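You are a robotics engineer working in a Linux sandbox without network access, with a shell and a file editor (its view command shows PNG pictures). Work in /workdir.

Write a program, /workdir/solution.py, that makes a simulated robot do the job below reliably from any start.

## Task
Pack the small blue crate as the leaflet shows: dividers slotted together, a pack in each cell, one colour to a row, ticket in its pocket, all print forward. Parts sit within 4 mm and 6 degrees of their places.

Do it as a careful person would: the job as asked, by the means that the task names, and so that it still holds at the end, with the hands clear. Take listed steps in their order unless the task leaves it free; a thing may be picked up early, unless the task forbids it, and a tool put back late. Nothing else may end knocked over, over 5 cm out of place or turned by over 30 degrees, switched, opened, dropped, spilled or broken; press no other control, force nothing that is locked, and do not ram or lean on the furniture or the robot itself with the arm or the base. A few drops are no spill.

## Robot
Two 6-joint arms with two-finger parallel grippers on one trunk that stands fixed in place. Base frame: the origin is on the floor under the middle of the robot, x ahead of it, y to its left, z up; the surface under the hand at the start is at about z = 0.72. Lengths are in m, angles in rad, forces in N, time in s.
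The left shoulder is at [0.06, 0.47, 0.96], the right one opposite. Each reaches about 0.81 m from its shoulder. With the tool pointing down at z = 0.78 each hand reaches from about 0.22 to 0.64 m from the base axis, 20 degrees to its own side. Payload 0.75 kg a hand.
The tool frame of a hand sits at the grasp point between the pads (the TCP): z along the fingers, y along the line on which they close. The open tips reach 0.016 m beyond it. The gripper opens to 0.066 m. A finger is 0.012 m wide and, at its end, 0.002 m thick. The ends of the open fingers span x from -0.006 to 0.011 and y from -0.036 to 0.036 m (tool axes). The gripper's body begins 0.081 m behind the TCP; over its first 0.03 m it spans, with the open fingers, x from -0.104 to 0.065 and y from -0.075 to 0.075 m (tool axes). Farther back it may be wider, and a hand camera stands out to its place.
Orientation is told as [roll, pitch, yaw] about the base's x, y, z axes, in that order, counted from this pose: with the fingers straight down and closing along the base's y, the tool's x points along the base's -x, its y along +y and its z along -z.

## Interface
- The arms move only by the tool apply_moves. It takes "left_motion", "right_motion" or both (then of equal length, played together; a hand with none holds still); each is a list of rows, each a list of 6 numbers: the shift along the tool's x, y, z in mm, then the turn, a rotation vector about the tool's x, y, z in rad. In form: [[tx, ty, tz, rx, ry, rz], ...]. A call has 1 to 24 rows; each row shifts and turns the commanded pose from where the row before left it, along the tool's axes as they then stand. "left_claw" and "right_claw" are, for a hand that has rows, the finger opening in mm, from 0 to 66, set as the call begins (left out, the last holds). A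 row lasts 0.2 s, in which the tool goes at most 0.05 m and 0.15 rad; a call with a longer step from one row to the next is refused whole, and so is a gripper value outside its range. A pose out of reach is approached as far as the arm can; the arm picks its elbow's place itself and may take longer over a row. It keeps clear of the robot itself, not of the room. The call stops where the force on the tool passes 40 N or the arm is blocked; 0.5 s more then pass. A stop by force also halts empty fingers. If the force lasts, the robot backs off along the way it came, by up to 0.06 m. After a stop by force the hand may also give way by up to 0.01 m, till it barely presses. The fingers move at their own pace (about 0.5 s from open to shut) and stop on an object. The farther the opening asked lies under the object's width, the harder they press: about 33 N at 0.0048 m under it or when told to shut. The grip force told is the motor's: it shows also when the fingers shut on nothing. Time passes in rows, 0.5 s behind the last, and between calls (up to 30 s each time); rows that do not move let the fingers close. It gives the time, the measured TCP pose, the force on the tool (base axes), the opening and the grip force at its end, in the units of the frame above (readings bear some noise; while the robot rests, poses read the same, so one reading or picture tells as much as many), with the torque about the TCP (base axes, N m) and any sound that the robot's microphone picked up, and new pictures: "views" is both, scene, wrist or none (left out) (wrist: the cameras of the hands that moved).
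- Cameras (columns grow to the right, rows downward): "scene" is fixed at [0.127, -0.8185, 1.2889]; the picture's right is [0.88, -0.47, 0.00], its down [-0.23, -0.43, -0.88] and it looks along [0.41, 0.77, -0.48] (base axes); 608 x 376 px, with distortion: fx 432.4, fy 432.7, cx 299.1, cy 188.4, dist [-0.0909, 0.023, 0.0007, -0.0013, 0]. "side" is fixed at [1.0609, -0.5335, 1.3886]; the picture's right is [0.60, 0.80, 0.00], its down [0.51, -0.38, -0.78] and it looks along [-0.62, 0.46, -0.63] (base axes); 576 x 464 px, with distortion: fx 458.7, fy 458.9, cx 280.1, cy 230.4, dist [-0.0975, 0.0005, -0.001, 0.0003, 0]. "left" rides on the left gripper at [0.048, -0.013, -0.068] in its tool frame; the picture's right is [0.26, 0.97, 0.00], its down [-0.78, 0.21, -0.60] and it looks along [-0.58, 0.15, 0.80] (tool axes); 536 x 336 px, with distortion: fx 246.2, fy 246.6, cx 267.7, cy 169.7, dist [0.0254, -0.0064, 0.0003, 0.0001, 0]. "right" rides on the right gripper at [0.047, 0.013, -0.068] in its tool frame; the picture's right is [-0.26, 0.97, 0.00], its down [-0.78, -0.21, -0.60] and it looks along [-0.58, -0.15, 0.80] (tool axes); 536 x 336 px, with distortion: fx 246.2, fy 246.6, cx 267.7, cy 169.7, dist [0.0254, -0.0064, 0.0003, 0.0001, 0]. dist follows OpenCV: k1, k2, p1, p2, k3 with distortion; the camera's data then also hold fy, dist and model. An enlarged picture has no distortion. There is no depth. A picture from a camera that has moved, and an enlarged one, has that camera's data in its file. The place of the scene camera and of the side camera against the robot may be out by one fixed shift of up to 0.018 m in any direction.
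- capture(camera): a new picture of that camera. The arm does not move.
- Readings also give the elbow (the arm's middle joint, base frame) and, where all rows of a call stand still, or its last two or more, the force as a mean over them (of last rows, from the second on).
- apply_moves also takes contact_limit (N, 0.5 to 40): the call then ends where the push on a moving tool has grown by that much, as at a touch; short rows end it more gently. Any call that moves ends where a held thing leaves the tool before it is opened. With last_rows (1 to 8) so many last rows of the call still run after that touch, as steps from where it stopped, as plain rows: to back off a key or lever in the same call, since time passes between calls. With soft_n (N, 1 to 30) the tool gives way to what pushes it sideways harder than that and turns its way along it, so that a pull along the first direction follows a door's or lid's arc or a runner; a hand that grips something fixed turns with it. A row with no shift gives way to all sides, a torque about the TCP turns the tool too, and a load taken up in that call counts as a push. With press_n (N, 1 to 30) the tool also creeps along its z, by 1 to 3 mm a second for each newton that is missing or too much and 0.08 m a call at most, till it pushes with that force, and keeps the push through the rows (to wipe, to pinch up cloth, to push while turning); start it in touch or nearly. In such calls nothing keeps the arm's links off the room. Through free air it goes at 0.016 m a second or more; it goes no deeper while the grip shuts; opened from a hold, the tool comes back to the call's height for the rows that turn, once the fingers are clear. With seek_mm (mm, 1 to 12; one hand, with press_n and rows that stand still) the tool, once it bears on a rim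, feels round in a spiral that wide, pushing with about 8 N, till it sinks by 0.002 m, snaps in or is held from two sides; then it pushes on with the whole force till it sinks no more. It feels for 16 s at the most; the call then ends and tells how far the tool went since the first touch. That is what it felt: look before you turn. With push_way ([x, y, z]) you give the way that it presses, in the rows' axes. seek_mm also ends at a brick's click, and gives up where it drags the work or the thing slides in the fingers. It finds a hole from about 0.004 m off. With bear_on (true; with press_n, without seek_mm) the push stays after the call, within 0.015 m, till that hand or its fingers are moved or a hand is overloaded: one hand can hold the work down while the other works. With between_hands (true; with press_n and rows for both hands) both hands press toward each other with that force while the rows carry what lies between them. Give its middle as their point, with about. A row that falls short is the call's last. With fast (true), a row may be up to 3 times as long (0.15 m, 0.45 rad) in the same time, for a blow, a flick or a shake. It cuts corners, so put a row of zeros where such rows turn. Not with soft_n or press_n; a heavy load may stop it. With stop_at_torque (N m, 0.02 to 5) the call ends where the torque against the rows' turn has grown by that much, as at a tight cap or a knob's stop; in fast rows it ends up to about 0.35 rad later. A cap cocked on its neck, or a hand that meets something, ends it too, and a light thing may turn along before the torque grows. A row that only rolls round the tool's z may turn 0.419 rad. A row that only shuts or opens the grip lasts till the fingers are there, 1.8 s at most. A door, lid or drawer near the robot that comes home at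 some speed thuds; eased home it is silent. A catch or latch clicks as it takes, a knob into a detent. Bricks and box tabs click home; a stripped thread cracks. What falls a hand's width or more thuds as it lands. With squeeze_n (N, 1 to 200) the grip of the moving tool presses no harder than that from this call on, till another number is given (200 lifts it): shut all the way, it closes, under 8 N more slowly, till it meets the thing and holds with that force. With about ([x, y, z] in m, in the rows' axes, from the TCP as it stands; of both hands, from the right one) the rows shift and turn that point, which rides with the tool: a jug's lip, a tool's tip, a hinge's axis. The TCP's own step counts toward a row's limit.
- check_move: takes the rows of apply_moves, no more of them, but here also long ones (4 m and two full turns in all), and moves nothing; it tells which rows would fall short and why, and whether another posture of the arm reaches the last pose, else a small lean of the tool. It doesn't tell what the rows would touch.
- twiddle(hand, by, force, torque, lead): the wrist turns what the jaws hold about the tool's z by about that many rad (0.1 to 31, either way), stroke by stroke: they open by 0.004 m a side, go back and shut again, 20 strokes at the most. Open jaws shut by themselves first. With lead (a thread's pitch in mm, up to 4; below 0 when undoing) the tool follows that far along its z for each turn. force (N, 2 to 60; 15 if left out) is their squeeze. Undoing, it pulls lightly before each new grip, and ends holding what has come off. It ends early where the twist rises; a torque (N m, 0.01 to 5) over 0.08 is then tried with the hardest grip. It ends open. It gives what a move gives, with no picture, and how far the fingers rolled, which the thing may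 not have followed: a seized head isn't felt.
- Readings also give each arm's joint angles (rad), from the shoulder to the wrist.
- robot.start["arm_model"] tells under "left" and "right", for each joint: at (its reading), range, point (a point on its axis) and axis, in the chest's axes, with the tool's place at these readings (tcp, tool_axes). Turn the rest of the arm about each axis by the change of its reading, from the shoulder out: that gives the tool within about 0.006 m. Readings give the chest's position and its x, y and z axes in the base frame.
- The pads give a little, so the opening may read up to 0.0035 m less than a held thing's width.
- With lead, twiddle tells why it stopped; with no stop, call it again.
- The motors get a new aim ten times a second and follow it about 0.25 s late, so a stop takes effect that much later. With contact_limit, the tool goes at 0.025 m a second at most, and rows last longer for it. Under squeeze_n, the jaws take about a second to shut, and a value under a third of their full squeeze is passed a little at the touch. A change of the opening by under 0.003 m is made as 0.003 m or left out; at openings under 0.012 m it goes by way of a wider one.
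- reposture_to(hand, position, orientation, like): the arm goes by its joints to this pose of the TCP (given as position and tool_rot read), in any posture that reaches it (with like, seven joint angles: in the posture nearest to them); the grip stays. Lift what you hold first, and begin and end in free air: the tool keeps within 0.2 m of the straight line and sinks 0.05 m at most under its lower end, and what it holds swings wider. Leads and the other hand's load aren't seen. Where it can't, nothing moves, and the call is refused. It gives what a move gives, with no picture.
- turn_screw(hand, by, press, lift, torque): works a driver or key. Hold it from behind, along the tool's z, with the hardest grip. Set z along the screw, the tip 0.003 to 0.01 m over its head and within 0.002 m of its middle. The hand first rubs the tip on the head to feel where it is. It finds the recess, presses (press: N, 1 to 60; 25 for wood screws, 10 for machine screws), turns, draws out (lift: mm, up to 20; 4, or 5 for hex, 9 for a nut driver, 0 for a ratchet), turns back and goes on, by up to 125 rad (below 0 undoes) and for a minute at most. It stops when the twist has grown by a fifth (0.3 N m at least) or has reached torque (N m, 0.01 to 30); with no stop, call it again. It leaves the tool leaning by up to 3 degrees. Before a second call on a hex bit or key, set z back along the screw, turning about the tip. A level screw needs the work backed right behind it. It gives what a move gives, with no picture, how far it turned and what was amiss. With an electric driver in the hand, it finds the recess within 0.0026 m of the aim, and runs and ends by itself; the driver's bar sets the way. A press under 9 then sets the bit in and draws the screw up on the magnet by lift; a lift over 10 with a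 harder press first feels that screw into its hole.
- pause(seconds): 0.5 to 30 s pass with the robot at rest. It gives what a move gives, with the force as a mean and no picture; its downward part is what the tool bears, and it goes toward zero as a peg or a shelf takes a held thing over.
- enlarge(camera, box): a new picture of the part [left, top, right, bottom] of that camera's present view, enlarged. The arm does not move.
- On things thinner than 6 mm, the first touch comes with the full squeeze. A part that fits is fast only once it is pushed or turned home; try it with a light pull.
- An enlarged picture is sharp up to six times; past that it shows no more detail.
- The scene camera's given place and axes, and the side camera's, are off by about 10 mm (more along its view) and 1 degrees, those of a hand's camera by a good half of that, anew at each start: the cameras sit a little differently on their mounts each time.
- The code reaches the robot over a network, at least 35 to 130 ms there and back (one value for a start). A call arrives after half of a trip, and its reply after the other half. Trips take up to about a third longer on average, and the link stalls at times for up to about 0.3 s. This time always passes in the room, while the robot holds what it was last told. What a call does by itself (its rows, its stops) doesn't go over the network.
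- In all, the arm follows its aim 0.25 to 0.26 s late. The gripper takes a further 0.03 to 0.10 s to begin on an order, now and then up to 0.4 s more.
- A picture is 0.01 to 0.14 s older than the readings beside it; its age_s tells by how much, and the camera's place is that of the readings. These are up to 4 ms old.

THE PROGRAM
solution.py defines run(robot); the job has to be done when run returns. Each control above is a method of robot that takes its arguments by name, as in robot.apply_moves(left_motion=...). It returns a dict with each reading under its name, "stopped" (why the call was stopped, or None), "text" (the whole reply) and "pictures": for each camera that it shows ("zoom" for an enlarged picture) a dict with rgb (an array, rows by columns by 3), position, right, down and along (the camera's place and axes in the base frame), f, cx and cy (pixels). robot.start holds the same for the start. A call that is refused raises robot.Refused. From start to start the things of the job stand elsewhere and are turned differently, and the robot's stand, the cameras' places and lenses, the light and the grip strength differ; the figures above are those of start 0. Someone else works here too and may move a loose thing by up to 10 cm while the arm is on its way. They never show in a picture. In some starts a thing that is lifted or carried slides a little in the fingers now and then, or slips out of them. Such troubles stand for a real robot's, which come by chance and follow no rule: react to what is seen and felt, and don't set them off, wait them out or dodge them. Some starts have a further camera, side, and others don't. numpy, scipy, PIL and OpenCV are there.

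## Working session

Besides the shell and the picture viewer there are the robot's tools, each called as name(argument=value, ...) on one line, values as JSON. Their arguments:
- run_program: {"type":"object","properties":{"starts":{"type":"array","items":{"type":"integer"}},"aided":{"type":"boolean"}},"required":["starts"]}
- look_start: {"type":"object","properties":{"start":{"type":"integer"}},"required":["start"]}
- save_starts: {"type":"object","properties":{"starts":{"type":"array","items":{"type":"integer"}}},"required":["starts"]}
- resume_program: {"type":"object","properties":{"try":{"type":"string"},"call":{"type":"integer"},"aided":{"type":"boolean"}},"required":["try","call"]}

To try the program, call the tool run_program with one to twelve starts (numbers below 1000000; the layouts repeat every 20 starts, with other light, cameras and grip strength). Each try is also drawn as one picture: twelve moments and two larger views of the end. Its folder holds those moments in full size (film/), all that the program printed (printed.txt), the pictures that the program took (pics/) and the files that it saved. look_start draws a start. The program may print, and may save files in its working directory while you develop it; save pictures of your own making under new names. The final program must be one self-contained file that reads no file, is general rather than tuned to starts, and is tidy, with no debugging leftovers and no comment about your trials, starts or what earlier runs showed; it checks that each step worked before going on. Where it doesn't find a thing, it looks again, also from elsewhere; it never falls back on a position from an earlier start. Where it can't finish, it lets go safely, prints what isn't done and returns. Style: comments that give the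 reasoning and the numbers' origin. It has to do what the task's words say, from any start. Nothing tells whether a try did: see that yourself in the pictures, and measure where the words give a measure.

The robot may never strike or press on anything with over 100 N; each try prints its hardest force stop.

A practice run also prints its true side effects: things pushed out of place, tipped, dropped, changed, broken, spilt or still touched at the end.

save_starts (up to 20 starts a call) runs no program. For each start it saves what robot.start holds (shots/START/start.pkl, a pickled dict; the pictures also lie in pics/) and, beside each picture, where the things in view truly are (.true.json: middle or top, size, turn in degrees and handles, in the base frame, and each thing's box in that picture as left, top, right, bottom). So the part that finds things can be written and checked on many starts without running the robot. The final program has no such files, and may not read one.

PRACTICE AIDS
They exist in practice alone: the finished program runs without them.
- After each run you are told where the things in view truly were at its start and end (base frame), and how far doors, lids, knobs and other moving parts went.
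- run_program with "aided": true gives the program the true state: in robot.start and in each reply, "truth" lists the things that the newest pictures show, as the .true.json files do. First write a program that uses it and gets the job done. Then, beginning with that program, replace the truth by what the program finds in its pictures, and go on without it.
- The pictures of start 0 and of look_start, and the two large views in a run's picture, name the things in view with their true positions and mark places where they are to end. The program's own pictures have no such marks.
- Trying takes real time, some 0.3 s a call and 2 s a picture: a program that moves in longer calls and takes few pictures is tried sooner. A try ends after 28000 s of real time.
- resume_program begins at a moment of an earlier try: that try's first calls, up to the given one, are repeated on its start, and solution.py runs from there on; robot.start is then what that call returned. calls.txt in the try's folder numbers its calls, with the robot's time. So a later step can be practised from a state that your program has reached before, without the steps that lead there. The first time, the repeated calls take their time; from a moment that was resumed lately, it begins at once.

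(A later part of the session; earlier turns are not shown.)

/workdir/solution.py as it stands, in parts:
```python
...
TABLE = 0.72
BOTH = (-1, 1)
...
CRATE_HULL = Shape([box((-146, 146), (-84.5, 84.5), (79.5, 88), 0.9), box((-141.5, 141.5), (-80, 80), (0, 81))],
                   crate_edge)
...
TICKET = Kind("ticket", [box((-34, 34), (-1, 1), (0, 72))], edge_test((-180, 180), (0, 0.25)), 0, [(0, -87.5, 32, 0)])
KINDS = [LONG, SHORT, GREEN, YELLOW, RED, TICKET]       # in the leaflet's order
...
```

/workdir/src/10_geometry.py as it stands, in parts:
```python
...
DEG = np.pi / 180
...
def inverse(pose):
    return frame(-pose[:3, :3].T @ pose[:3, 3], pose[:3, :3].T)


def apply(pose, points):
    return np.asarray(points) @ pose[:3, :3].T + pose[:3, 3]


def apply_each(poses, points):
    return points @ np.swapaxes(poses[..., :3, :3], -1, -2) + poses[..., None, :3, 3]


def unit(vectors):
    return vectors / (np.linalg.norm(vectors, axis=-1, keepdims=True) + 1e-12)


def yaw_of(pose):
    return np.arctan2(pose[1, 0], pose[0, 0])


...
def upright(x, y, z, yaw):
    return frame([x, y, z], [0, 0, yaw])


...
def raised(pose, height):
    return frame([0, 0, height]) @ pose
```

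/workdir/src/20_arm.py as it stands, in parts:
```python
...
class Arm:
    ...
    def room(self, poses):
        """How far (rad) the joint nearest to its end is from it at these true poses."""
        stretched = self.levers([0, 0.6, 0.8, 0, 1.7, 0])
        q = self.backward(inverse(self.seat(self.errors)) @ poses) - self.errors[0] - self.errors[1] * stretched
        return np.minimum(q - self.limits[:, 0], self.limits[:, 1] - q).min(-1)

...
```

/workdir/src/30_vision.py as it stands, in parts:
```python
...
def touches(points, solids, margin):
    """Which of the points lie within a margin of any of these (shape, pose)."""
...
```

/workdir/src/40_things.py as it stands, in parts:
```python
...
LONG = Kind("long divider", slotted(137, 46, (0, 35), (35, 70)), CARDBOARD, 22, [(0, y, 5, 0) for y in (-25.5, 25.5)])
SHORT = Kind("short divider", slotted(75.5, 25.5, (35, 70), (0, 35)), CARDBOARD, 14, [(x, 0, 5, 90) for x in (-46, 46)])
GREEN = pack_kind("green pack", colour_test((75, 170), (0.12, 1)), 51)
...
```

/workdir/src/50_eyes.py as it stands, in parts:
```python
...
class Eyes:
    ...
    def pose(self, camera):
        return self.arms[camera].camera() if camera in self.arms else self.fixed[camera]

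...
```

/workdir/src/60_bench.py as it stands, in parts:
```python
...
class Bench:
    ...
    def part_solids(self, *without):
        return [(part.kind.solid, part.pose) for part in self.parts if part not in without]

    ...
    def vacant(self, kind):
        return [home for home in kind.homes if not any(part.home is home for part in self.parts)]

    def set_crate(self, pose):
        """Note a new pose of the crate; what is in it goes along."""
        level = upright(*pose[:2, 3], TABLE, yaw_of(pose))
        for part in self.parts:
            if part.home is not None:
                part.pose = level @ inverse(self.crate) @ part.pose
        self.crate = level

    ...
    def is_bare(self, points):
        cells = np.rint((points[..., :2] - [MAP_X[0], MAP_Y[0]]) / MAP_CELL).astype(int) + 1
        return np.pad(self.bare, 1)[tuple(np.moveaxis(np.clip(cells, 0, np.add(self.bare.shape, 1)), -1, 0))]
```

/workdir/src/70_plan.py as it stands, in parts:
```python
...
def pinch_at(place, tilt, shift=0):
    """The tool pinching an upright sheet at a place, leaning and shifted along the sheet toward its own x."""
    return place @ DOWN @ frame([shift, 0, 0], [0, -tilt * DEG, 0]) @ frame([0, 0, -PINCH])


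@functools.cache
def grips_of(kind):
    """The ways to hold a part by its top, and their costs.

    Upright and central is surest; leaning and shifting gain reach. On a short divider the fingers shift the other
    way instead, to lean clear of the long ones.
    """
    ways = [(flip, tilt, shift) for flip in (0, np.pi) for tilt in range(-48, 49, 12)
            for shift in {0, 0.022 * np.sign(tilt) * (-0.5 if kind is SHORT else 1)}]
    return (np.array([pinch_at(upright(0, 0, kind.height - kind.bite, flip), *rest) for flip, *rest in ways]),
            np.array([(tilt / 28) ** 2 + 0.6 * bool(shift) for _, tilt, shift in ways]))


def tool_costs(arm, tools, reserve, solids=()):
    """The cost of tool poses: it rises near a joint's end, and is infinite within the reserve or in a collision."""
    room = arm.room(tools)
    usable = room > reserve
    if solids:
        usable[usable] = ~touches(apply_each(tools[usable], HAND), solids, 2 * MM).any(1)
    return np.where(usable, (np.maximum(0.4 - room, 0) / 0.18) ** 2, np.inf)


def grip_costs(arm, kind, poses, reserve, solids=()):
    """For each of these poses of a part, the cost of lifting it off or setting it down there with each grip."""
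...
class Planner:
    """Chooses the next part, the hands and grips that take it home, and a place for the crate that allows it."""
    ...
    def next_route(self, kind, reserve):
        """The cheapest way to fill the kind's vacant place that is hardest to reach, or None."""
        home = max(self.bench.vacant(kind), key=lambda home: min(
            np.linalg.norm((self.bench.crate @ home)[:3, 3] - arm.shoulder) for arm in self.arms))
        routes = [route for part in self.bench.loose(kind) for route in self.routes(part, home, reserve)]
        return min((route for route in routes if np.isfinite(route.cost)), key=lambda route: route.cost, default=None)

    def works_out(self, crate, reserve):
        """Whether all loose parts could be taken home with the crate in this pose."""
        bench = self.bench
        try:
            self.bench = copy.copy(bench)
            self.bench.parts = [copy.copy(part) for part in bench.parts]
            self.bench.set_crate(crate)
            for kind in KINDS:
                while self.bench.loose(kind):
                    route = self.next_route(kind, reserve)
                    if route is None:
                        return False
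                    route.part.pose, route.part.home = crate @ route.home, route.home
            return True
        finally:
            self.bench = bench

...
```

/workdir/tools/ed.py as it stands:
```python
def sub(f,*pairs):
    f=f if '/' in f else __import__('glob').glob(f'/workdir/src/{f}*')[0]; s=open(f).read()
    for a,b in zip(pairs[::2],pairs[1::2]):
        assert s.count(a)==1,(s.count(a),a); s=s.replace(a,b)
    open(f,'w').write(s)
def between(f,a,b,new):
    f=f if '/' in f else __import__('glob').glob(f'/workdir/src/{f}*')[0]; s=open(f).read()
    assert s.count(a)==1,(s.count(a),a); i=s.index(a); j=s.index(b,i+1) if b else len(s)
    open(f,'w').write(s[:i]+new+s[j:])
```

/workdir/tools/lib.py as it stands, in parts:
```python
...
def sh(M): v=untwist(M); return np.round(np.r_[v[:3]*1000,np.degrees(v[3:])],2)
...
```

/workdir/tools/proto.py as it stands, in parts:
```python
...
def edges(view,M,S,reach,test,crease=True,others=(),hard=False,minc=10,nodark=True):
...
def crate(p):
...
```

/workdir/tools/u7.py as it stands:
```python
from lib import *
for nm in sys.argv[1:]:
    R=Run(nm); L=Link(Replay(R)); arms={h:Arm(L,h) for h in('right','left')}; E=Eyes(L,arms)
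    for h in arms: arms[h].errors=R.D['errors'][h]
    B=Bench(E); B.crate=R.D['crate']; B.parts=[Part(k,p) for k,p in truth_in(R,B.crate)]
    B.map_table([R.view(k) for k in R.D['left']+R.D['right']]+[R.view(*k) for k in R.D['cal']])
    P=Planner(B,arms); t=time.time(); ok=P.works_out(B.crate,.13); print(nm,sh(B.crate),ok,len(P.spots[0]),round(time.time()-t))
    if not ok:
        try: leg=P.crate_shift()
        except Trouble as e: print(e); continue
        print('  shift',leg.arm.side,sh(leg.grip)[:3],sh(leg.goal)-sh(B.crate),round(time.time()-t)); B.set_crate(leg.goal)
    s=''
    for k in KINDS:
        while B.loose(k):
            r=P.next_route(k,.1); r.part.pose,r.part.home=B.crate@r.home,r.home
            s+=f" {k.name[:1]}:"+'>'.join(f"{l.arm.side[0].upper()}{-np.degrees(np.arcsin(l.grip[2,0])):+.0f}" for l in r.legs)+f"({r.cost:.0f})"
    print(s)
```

```bash
cd /workdir/tools; python - <<'E'
from ed import *
between('70','@functools.cache\ndef grips_of','def tool_costs','''@functools.cache
def grips_of(kind):
    """The ways to hold a part by its top, and their costs.

    Upright, central and deep is surest. Leaning and shifting gain reach, and a shallow bite leaves room to lean.
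    """
    ways = [(flip, tilt, shift, bite) for flip in (0, np.pi) for tilt in range(-48, 49, 12)
            for shift in {0, 0.022 * np.sign(tilt)} for bite in {kind.bite, kind.bite if kind.is_pack else TICKET.bite}]
    return (np.array([pinch_at(upright(0, 0, kind.height - bite, flip), tilt, shift) for flip, tilt, shift, bite in ways]),
            np.array([(tilt / 28) ** 2 + 0.6 * bool(shift) + (bite < kind.bite) for _, tilt, shift, bite in ways]))


''')
between('70','    def works_out',None,'''    def works_out(self, crate, kinds, reserve):
        """Whether all loose parts of these kinds could be taken home with the crate in this pose."""
        bench = self.bench
        try:
            self.bench = copy.copy(bench)
            self.bench.parts = [copy.copy(part) for part in bench.parts]
            self.bench.set_crate(crate)
            for kind in kinds:
                while self.bench.loose(kind):
                    route = self.next_route(kind, reserve)
                    if route is None:
                        return False
                    route.part.pose, route.part.home = crate @ route.home, route.home
            return True
        finally:
            self.bench = bench

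    def crate_paths(self):
        """The slides that keep the crate on bare table, shortest first, each as three poses on the way."""
        start = self.bench.crate
        steps = np.array(list(itertools.product(np.arange(-12, 6) * 0.012, np.arange(-10, 11) * 0.012,
                                                np.arange(-6, 7) * 8 * DEG)))
        steps = steps[np.argsort(np.linalg.norm(steps * [1, 1, 0.15], axis=1))[1:]]
        paths = np.array([[upright(*start[:2, 3] + share * step[:2], TABLE, yaw_of(start) + share * step[2])
                           for share in (0.33, 0.67, 1)] for step in steps])
        rim = CRATE_HULL.edges[CRATE_HULL.edges[:, 2] > 0.085, :3]
        outlines = apply_each(paths, rim[::3] * [1.03, 1.08, 0.5])
        loose = [(part.kind.solid, part.pose) for part in self.bench.parts if part.home is None]
        return paths[(self.bench.is_bare(outlines) & ~touches(outlines, loose, 0.005)).all((1, 2))]

    def crate_shift(self, kinds):
        """The shortest slide of the crate after which the parts of these kinds can be taken home, or None."""
        bench, paths = self.bench, self.crate_paths()
        for kind in kinds:
            # A card can't be stood down for the other hand, so its place has to be in reach of the one that gets it.
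            arms = [arm for arm in self.arms if kind.is_pack or any(
                np.isfinite(grip_costs(arm, kind, part.pose, 0.1)).any() for part in bench.loose(kind))]
            for home in bench.vacant(kind) if arms else ():
                costs = [grip_costs(arm, kind, paths[:, -1] @ home, 0.17) for arm in arms]
                paths = paths[np.isfinite(costs).any((0, 2))]
        for path in paths[np.unique(np.geomspace(1, len(paths), 40).astype(int)) - 1] if len(paths) else ():
            # A pull whose line passes near the crate's middle twists the pinch least.
            pull = unit(apply(inverse(bench.crate), path[-1, :3, 3]))
            twisting = 20 * abs(np.cross(RIM_GRIPS[:, :3, 3], pull)[:, 2]) + 6 * (1 + RIM_GRIPS[:, 2, 2])
            tools = np.array([raised(bench.crate, 0.06), *path, raised(path[-1], 0.06)])[:, None] @ RIM_GRIPS
            costs = {arm: twisting + tool_costs(arm, tools, 0.1).max(0)
                     + tool_costs(arm, bench.crate @ RIM_GRIPS, 0.1, bench.part_solids()) for arm in self.arms}
            arm = min(costs, key=lambda arm: costs[arm].min())
            if np.isfinite(costs[arm].min()) and self.works_out(path[-1], kinds, 0.17):
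                return Leg(arm, RIM_GRIPS[costs[arm].argmin()], path[-1])
        return None
''')
sub('70','''@functools.cache
def grips_of''','''# The crate is slid by its rim, pinched between the grooves and beside the pocket.
RIM_GRIPS = np.array([pinch_at(upright(x, y, 0.072, yaw + flip), tilt)
                      for flip in (0, np.pi) for tilt in range(-36, 37, 18) for side in BOTH
                      for x, y, yaw in ((side * 0.142, 0, np.pi / 2), (0, 0.0805, 0),
                                        (-0.075, side * 0.0805, 0), (0.075, side * 0.0805, 0))])


@functools.cache
def grips_of''')
sub('20','''        return np.minimum(q - self.limits[:, 0], self.limits[:, 1] - q).min(-1)''','''        # The last roll needs the least room, as no correction asks much of it.
        return (np.minimum(q - self.limits[:, 0], self.limits[:, 1] - q) * [1, 1, 1, 1, 1, 2.5]).min(-1)''')
between('./u7.py',"    P=Planner(B,arms)",None,'''    P=Planner(B,arms); t=time.time(); s=nm
    for n,k in enumerate(KINDS):
        if not P.works_out(B.crate,KINDS if n==0 else [k],.1):
            leg=P.crate_shift(KINDS[n:]) or P.crate_shift([k])
            if leg: s+=f'\\n  shift {leg.arm.side} {sh(leg.grip)[:3]} {(sh(leg.goal)-sh(B.crate))[[0,1,5]]} {time.time()-t:.0f}s'; B.set_crate(leg.goal)
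        while B.loose(k):
            r=P.next_route(k,.07); r.part.pose,r.part.home=B.crate@r.home,r.home
            s+=f" {k.name[:1]}:"+'>'.join(f"{l.arm.side[0].upper()}{-np.degrees(np.arcsin(l.grip[2,0])):+.0f}" for l in r.legs)+f"({r.cost:.0f})"
    print(s)
''')
sub('40','CARDBOARD, 14,','CARDBOARD, 18,')
E
cd ..; python tools/u7.py 011_start3 011_start11 011_start0
```

```text
Traceback (most recent call last):
  File "/workdir/tools/u7.py", line 13, in <module>
    r=P.next_route(k,.07); r.part.pose,r.part.home=B.crate@r.home,r.home
                                                           ^^^^^^
AttributeError: 'NoneType' object has no attribute 'home'
```

```bash
cd /workdir && wc -l src/*.py exp/*.py tools/*.py && cat src/10_geometry.py src/20_arm.py
```

```text
    84 src/10_geometry.py
   216 src/20_arm.py
   288 src/30_vision.py
   100 src/40_things.py
   168 src/50_eyes.py
   145 src/60_bench.py
   174 src/70_plan.py
    74 exp/base.py
    40 exp/debug.py
    26 exp/e1.py
    29 exp/e2.py
    35 exp/e3.py
     9 exp/e4.py
    17 exp/e5.py
    34 exp/e6.py
    12 exp/e7.py
    15 exp/e8.py
    45 tools/common.py
     9 tools/ed.py
    19 tools/f1.py
     9 tools/f2.py
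    14 tools/f3.py
    62 tools/lib.py
    12 tools/m1.py
    12 tools/m10.py
     9 tools/m11.py
    15 tools/m2.py
    20 tools/m3.py
     9 tools/m4.py
    26 tools/m5.py
    30 tools/m6.py
    13 tools/m7.py
    17 tools/m8.py
    35 tools/m9.py
    12 tools/mont.py
   144 tools/proto.py
    27 tools/reach.py
    12 tools/sheet.py
    21 tools/t1.py
    10 tools/t2.py
    14 tools/t3.py
    11 tools/t4.py
    12 tools/t5.py
    17 tools/t6.py
    12 tools/tab.py
    23 tools/u1.py
    19 tools/u2.py
    43 tools/u3.py
    15 tools/u4.py
    21 tools/u5.py
     9 tools/u6.py
    15 tools/u7.py
    17 tools/u8.py
  2276 total
import collections
import copy
import functools
import itertools

import cv2
import numpy as np
from scipy.optimize import least_squares

MM = 0.001
DEG = np.pi / 180


# ---------------------------------------------------------------------------
# Poses: 4 x 4 matrices; a small change of pose is [shift, rotation vector]
# ---------------------------------------------------------------------------

def rotation(vector):
    return cv2.Rodrigues(np.asarray(vector, float).reshape(3, 1))[0]


def rotation_vector(matrix):
    axis = np.array([matrix[2, 1] - matrix[1, 2], matrix[0, 2] - matrix[2, 0], matrix[1, 0] - matrix[0, 1]]) / 2
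    sine, cosine = np.linalg.norm(axis), (np.trace(matrix) - 1) / 2
    if cosine < -0.9:
        return cv2.Rodrigues(np.ascontiguousarray(matrix))[0].ravel()
    return axis if sine < 1e-12 else axis * np.arctan2(sine, cosine) / sine


def frame(position=(0, 0, 0), turn=(0, 0, 0)):
    pose = np.eye(4)
    pose[:3, :3] = turn if np.ndim(turn) == 2 else rotation(turn)
    pose[:3, 3] = position
    return pose


def twist(change):
    return frame(change[:3], change[3:6])


def untwist(pose):
    return np.r_[pose[:3, 3], rotation_vector(pose[:3, :3])]


def inverse(pose):
    return frame(-pose[:3, :3].T @ pose[:3, 3], pose[:3, :3].T)


def apply(pose, points):
    return np.asarray(points) @ pose[:3, :3].T + pose[:3, 3]


def apply_each(poses, points):
    return points @ np.swapaxes(poses[..., :3, :3], -1, -2) + poses[..., None, :3, 3]


def unit(vectors):
    return vectors / (np.linalg.norm(vectors, axis=-1, keepdims=True) + 1e-12)


def yaw_of(pose):
    return np.arctan2(pose[1, 0], pose[0, 0])


def wrap(angle):
    return (angle + np.pi) % (2 * np.pi) - np.pi


def upright(x, y, z, yaw):
    return frame([x, y, z], [0, 0, yaw])


HALF_TURN = np.diag([-1.0, -1, 1, 1])
CORNERS = np.array(list(itertools.product((-1, 1), repeat=3)))


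def facing_like(pose, other):
    """Of a pose and its half turn, the one that is nearer to another."""
    return pose if pose[:3, 0] @ other[:3, 0] > 0 else pose @ HALF_TURN


def raised(pose, height):
    return frame([0, 0, height]) @ pose


# ---------------------------------------------------------------------------
# Arms
# ---------------------------------------------------------------------------

DOWN = np.diag([-1.0, 1, -1, 1])    # the tool's axes with the fingers straight down
JOINTS = [0, 1, 3, 4, 5, 6]         # the third entry of the robot's joint lists is no joint
ROWS_PER_CALL, ROW_SHIFT, ROW_TURN = 24, 0.049, 0.148       # just inside the robot's limits
FAST, SLOW, CREEP = 40 * MM, 12 * MM, 3 * MM                # length of a row

# How far an arm may differ from its readings (one standard deviation): the joints' zeros (rad), their give under
# the hand's weight (rad for a metre of lever), the camera's seat on the hand and the arm's on the trunk (m, rad).
ARM_DOUBT = np.array([[0.04] * 6, [0.08] * 6, [0.006] * 3 + [0.008] * 3, [0.002] * 3 + [0.004] * 3])


class Trouble(Exception):
    """A step did not work."""


class Stopped(Trouble):
    """The robot cut a move short."""


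class Link:
    """The robot and its newest readings."""

    def __init__(self, robot):
        self.robot, self.readings = robot, dict(robot.start)

    def call(self, name, **arguments):
        reply = getattr(self.robot, name)(**arguments)
        self.readings.update(reply)
        return reply


def told_pose(picture):
    left, _, right = np.linalg.svd(np.column_stack([picture["right"], picture["down"], picture["along"]]))
    return frame(picture["position"], left @ right)


class Arm:
    """One arm: its kinematics, its calibration, and moves that allow for the friction of its joints.

    Angles are those of a right arm; the left one counts its waist and its two rolls the other way round.
    """

    def __init__(self, link, side):
        start = link.robot.start
        model = start["arm_model"][side]
        points, axes = np.array(model["point"]), np.array(model["axis"])
        upper = points[3] - points[1]
        self.link, self.side = link, side
        self.shoulder = points[1] + start["chest position"]
        self.outward = np.sign(self.shoulder[1])
        self.upper, self.fore = np.linalg.norm(upper), np.linalg.norm(points[5] - points[3])
        self.hand = np.linalg.norm(model["tcp"] - points[5])
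        self.crank = np.arctan2(np.cross([0, 0, 1], upper) @ axes[1], upper[2]) - model["at"][1]
        signs = np.where([1, 0, 0, 1, 0, 1], -self.outward, 1)
        self.limits = np.sort(np.array(model["range"])[JOINTS] * signs[:, None]) + [0.05, -0.05]
        # A nearly straight elbow or wrist can't be steered, and a forearm rolled on its back would swing round.
        self.limits[2, 0], self.limits[3], self.limits[4, 0] = self.crank + 0.26, (-1.5, 1.5), 0.25
        self.mount = inverse(self.read_pose()) @ told_pose(start["pictures"][side])
        # The hands are sent straight down at the start; what is read beyond that is sag.
        self.command = frame(start[side + "_position"], np.round(self.read_pose()[:3, :3]))
        self.errors = np.zeros_like(ARM_DOUBT)
        self.lead_errors = np.zeros((2, 6))

    def forward(self, q):
        """The tool's pose at these joint angles, as the motors reckon it."""
        upper = rotation([0, 0, q[0]]) @ rotation([0, q[1] + self.crank, 0])
        fore = upper @ rotation([0, q[2] - self.crank, 0])
        hand = fore @ rotation([0, 0, q[3]]) @ rotation([0, q[4], 0]) @ rotation([0, 0, q[5]])
        return frame(self.shoulder + self.upper * upper[:, 2] + self.fore * fore[:, 2] + self.hand * hand[:, 2], hand)

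    def backward(self, poses):
        """The joint angles for one such pose or an array of them; the arm is straight where they are too far."""
        reach = poses[..., :3, 3] - self.hand * poses[..., :3, 2] - self.shoulder
        span = np.clip(np.linalg.norm(reach, axis=-1), 0.05, self.upper + self.fore - 1e-6)
        heading, slope = np.arctan2(reach[..., 1], reach[..., 0]), np.arccos(unit(reach)[..., 2])
        upper = slope - np.arccos((self.upper ** 2 + span ** 2 - self.fore ** 2) / (2 * self.upper * span))
        fore = slope + np.arccos((self.fore ** 2 + span ** 2 - self.upper ** 2) / (2 * self.fore * span))
        x, y, z = (poses[..., row, :3] for row in range(3))
        cos, sin = np.cos(heading)[..., None], np.sin(heading)[..., None]
        x, y = cos * x + sin * y, cos * y - sin * x
        cos, sin = np.cos(fore)[..., None], np.sin(fore)[..., None]
        x, z = cos * x - sin * z, cos * z + sin * x
        return np.stack([heading, upper - self.crank, fore - upper + self.crank, np.arctan2(y[..., 2], x[..., 2]),
                         np.arccos(np.clip(z[..., 2], -1, 1)), np.arctan2(z[..., 1], -z[..., 0])], -1)

    def levers(self, q):
        """The lever of the hand's weight about each joint; the weight acts about 0.08 m beyond the wrist."""
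        fore = q[1] + q[2]
        ahead = 0.08 * (np.sin(fore) * np.cos(q[4]) + np.cos(fore) * np.sin(q[4]) * np.cos(q[3]))
        elbow = self.fore * np.sin(fore) + ahead
        return np.array([0, self.upper * np.sin(q[1] + self.crank) + elbow, elbow,
                         -0.08 * np.sin(fore) * np.sin(q[4]) * np.sin(q[3]),
                         0.08 * (np.cos(fore) * np.sin(q[4]) + np.sin(fore) * np.cos(q[4]) * np.cos(q[3])), 0])

    def seat(self, errors):
        return frame(self.shoulder) @ twist(errors[3]) @ frame(-self.shoulder)

    def tool_at(self, q, errors):
        return self.seat(errors) @ self.forward(q + errors[0] + errors[1] * self.levers(q))

    def camera_at(self, q, errors):
        return self.tool_at(q, errors) @ self.mount @ twist(errors[2])

    def angles_for(self, pose):
        """The readings at which the tool truly has this pose."""
        q = self.backward(inverse(self.seat(self.errors)) @ pose) - self.errors[0]
        return q - self.errors[1] * self.levers(q - self.errors[1] * self.levers(q))

    def room(self, poses):
        """How far (rad) the joint nearest to its end is from it at these true poses."""
        stretched = self.levers([0, 0.6, 0.8, 0, 1.7, 0])
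        q = self.backward(inverse(self.seat(self.errors)) @ poses) - self.errors[0] - self.errors[1] * stretched
        # The last roll needs the least room, as no correction asks much of it.
        return (np.minimum(q - self.limits[:, 0], self.limits[:, 1] - q) * [1, 1, 1, 1, 1, 2.5]).min(-1)

    def read_pose(self):
        roll, pitch, yaw = self.link.readings[self.side + "_tool_rot"]
        turn = rotation([0, 0, yaw]) @ rotation([0, pitch, 0]) @ rotation([roll, 0, 0])
        return frame(self.link.readings[self.side + "_position"], turn) @ DOWN

    def angles(self):
        return self.backward(self.read_pose())

    def tool(self):
        return self.tool_at(self.angles(), self.errors)

    def camera(self):
        return self.camera_at(self.angles(), self.errors)

    def opening(self):
        return self.link.readings[self.side + "_grip_width"]

    def looking(self, eye, target, yaw):
        """The tool's pose, near this yaw, with the camera at the eye and the target in view above the fingers."""
        ray = rotation([0, 0, yaw]) @ DOWN[:3, :3] @ self.mount[:3, :3] @ unit(np.array([0, -0.24, 1]))
        sight = unit(target - eye)
        turn = rotation(unit(np.cross(ray, sight)) * np.arccos(np.clip(ray @ sight, -1, 1)))
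        turn = turn @ rotation([0, 0, yaw]) @ DOWN[:3, :3]
        return frame(eye - turn @ self.mount[:3, 3], turn)

    def lead(self, q, direction):
        """How far the command has to be ahead of joints that move up (1) or down (-1), or hold still (0).

        The figures come from stepping each joint to and fro; the shoulder's grow with the arm's lever.
        What they miss is learnt from every move.
        """
        lever = self.levers(q)[1]
        sag = np.array([0, -0.045 * (lever - 0.3), 0, 0, -0.008, 0])
        friction = np.array([0.003, 0.009 + 0.025 * lever, 0.006, 0.003, 0.005, 0.003])
        up = (1 + direction) / 2
        return sag + friction * direction + (1 - up) * self.lead_errors[0] + up * self.lead_errors[1]

    def send(self, commands, opening=None):
        """Take the commanded pose through these poses."""
        rows = []
        for goal in commands:
            change = untwist(inverse(self.command) @ goal)
            count = int(max(np.linalg.norm(change[:3]) / ROW_SHIFT, np.linalg.norm(change[3:]) / ROW_TURN)) + 1
            for to_go in range(count, 0, -1):
                change = untwist(inverse(self.command) @ goal) / to_go
                rows.append([*map(float, change[:3] / MM), *map(float, change[3:])])
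                self.command = self.command @ twist(change)
        fingers = {} if opening is None else {self.side + "_claw": opening}
        for first in range(0, len(rows), ROWS_PER_CALL):
            motion = {self.side + "_motion": rows[first:first + ROWS_PER_CALL]}
            reply = self.link.call("apply_moves", **motion, **fingers)
            if reply["stopped"] or "out of reach" in reply["text"]:
                self.command = self.read_pose()
                raise Stopped(f"the {self.side} arm was stopped: {reply['stopped'] or 'out of reach'}")

    def follow(self, path, free=True):
        """Take the joints through these angles, and leave them at rest in the middle of their friction."""
        path = np.clip(path, *self.limits.T)
        last, direction, commands = self.angles(), np.zeros(6), []
        for q in path:
            moving = abs(q - last) > 0.0007         # under this, the readings' own steps decide
            direction, last = np.where(moving, np.sign(q - last), direction), np.where(moving, q, last)
            commands.append(self.forward(q + self.lead(q, direction)))
        self.send(commands + commands[-1:] * 4 + [self.forward(path[-1] + self.lead(path[-1], np.zeros(6)))])
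        if free:
            miss = np.clip(path[-1] - self.angles(), -0.02, 0.02)
            self.lead_errors += miss * (0.25 * abs(direction) + 0.3 * np.array([direction < 0, direction > 0]))

    def slide(self, goal, row=SLOW, free=True):
        """Move the tool straight to a true pose."""
        start = self.tool()
        change = untwist(inverse(start) @ goal)
        count = int(max(np.linalg.norm(change[:3]), np.linalg.norm(change[3:]) * ROW_SHIFT / ROW_TURN) / row) + 1
        self.follow([self.angles_for(start @ twist(change * k / count)) for k in range(1, count + 1)], free)

    def travel(self, goal):
        """Move the wrist straight across, and turn the tool about the vertical the way that its roll allows."""
        start = self.tool()
        if abs(goal - start).max() < 0.02:
            return
        whole = goal[:3, :3] @ start[:3, :3].T
        waist, *_, roll = self.angles_for(goal) - self.angles()
        yaw = waist - roll + wrap(np.arctan2(whole[1, 0] - whole[0, 1], whole[0, 0] + whole[1, 1]) - waist + roll)
        lean = rotation_vector(rotation([0, 0, -yaw]) @ whole)
        first, last = (apply(pose, [0, 0, -self.hand]) for pose in (start, goal))
        turning = np.hypot(yaw, np.linalg.norm(lean))
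        count = int(max(np.linalg.norm(last - first), turning * ROW_SHIFT / ROW_TURN) / FAST) + 1
        path = []
        for part in np.arange(1, count + 1) / count:
            turn = rotation([0, 0, yaw * part]) @ rotation(lean * part) @ start[:3, :3]
            path.append(self.angles_for(frame(first + (last - first) * part + self.hand * turn[:, 2], turn)))
        self.follow(path)

    def set_fingers(self, opening):
        if abs(self.opening() / MM - opening) > 3:
            self.send([self.command] * 4, opening)
```

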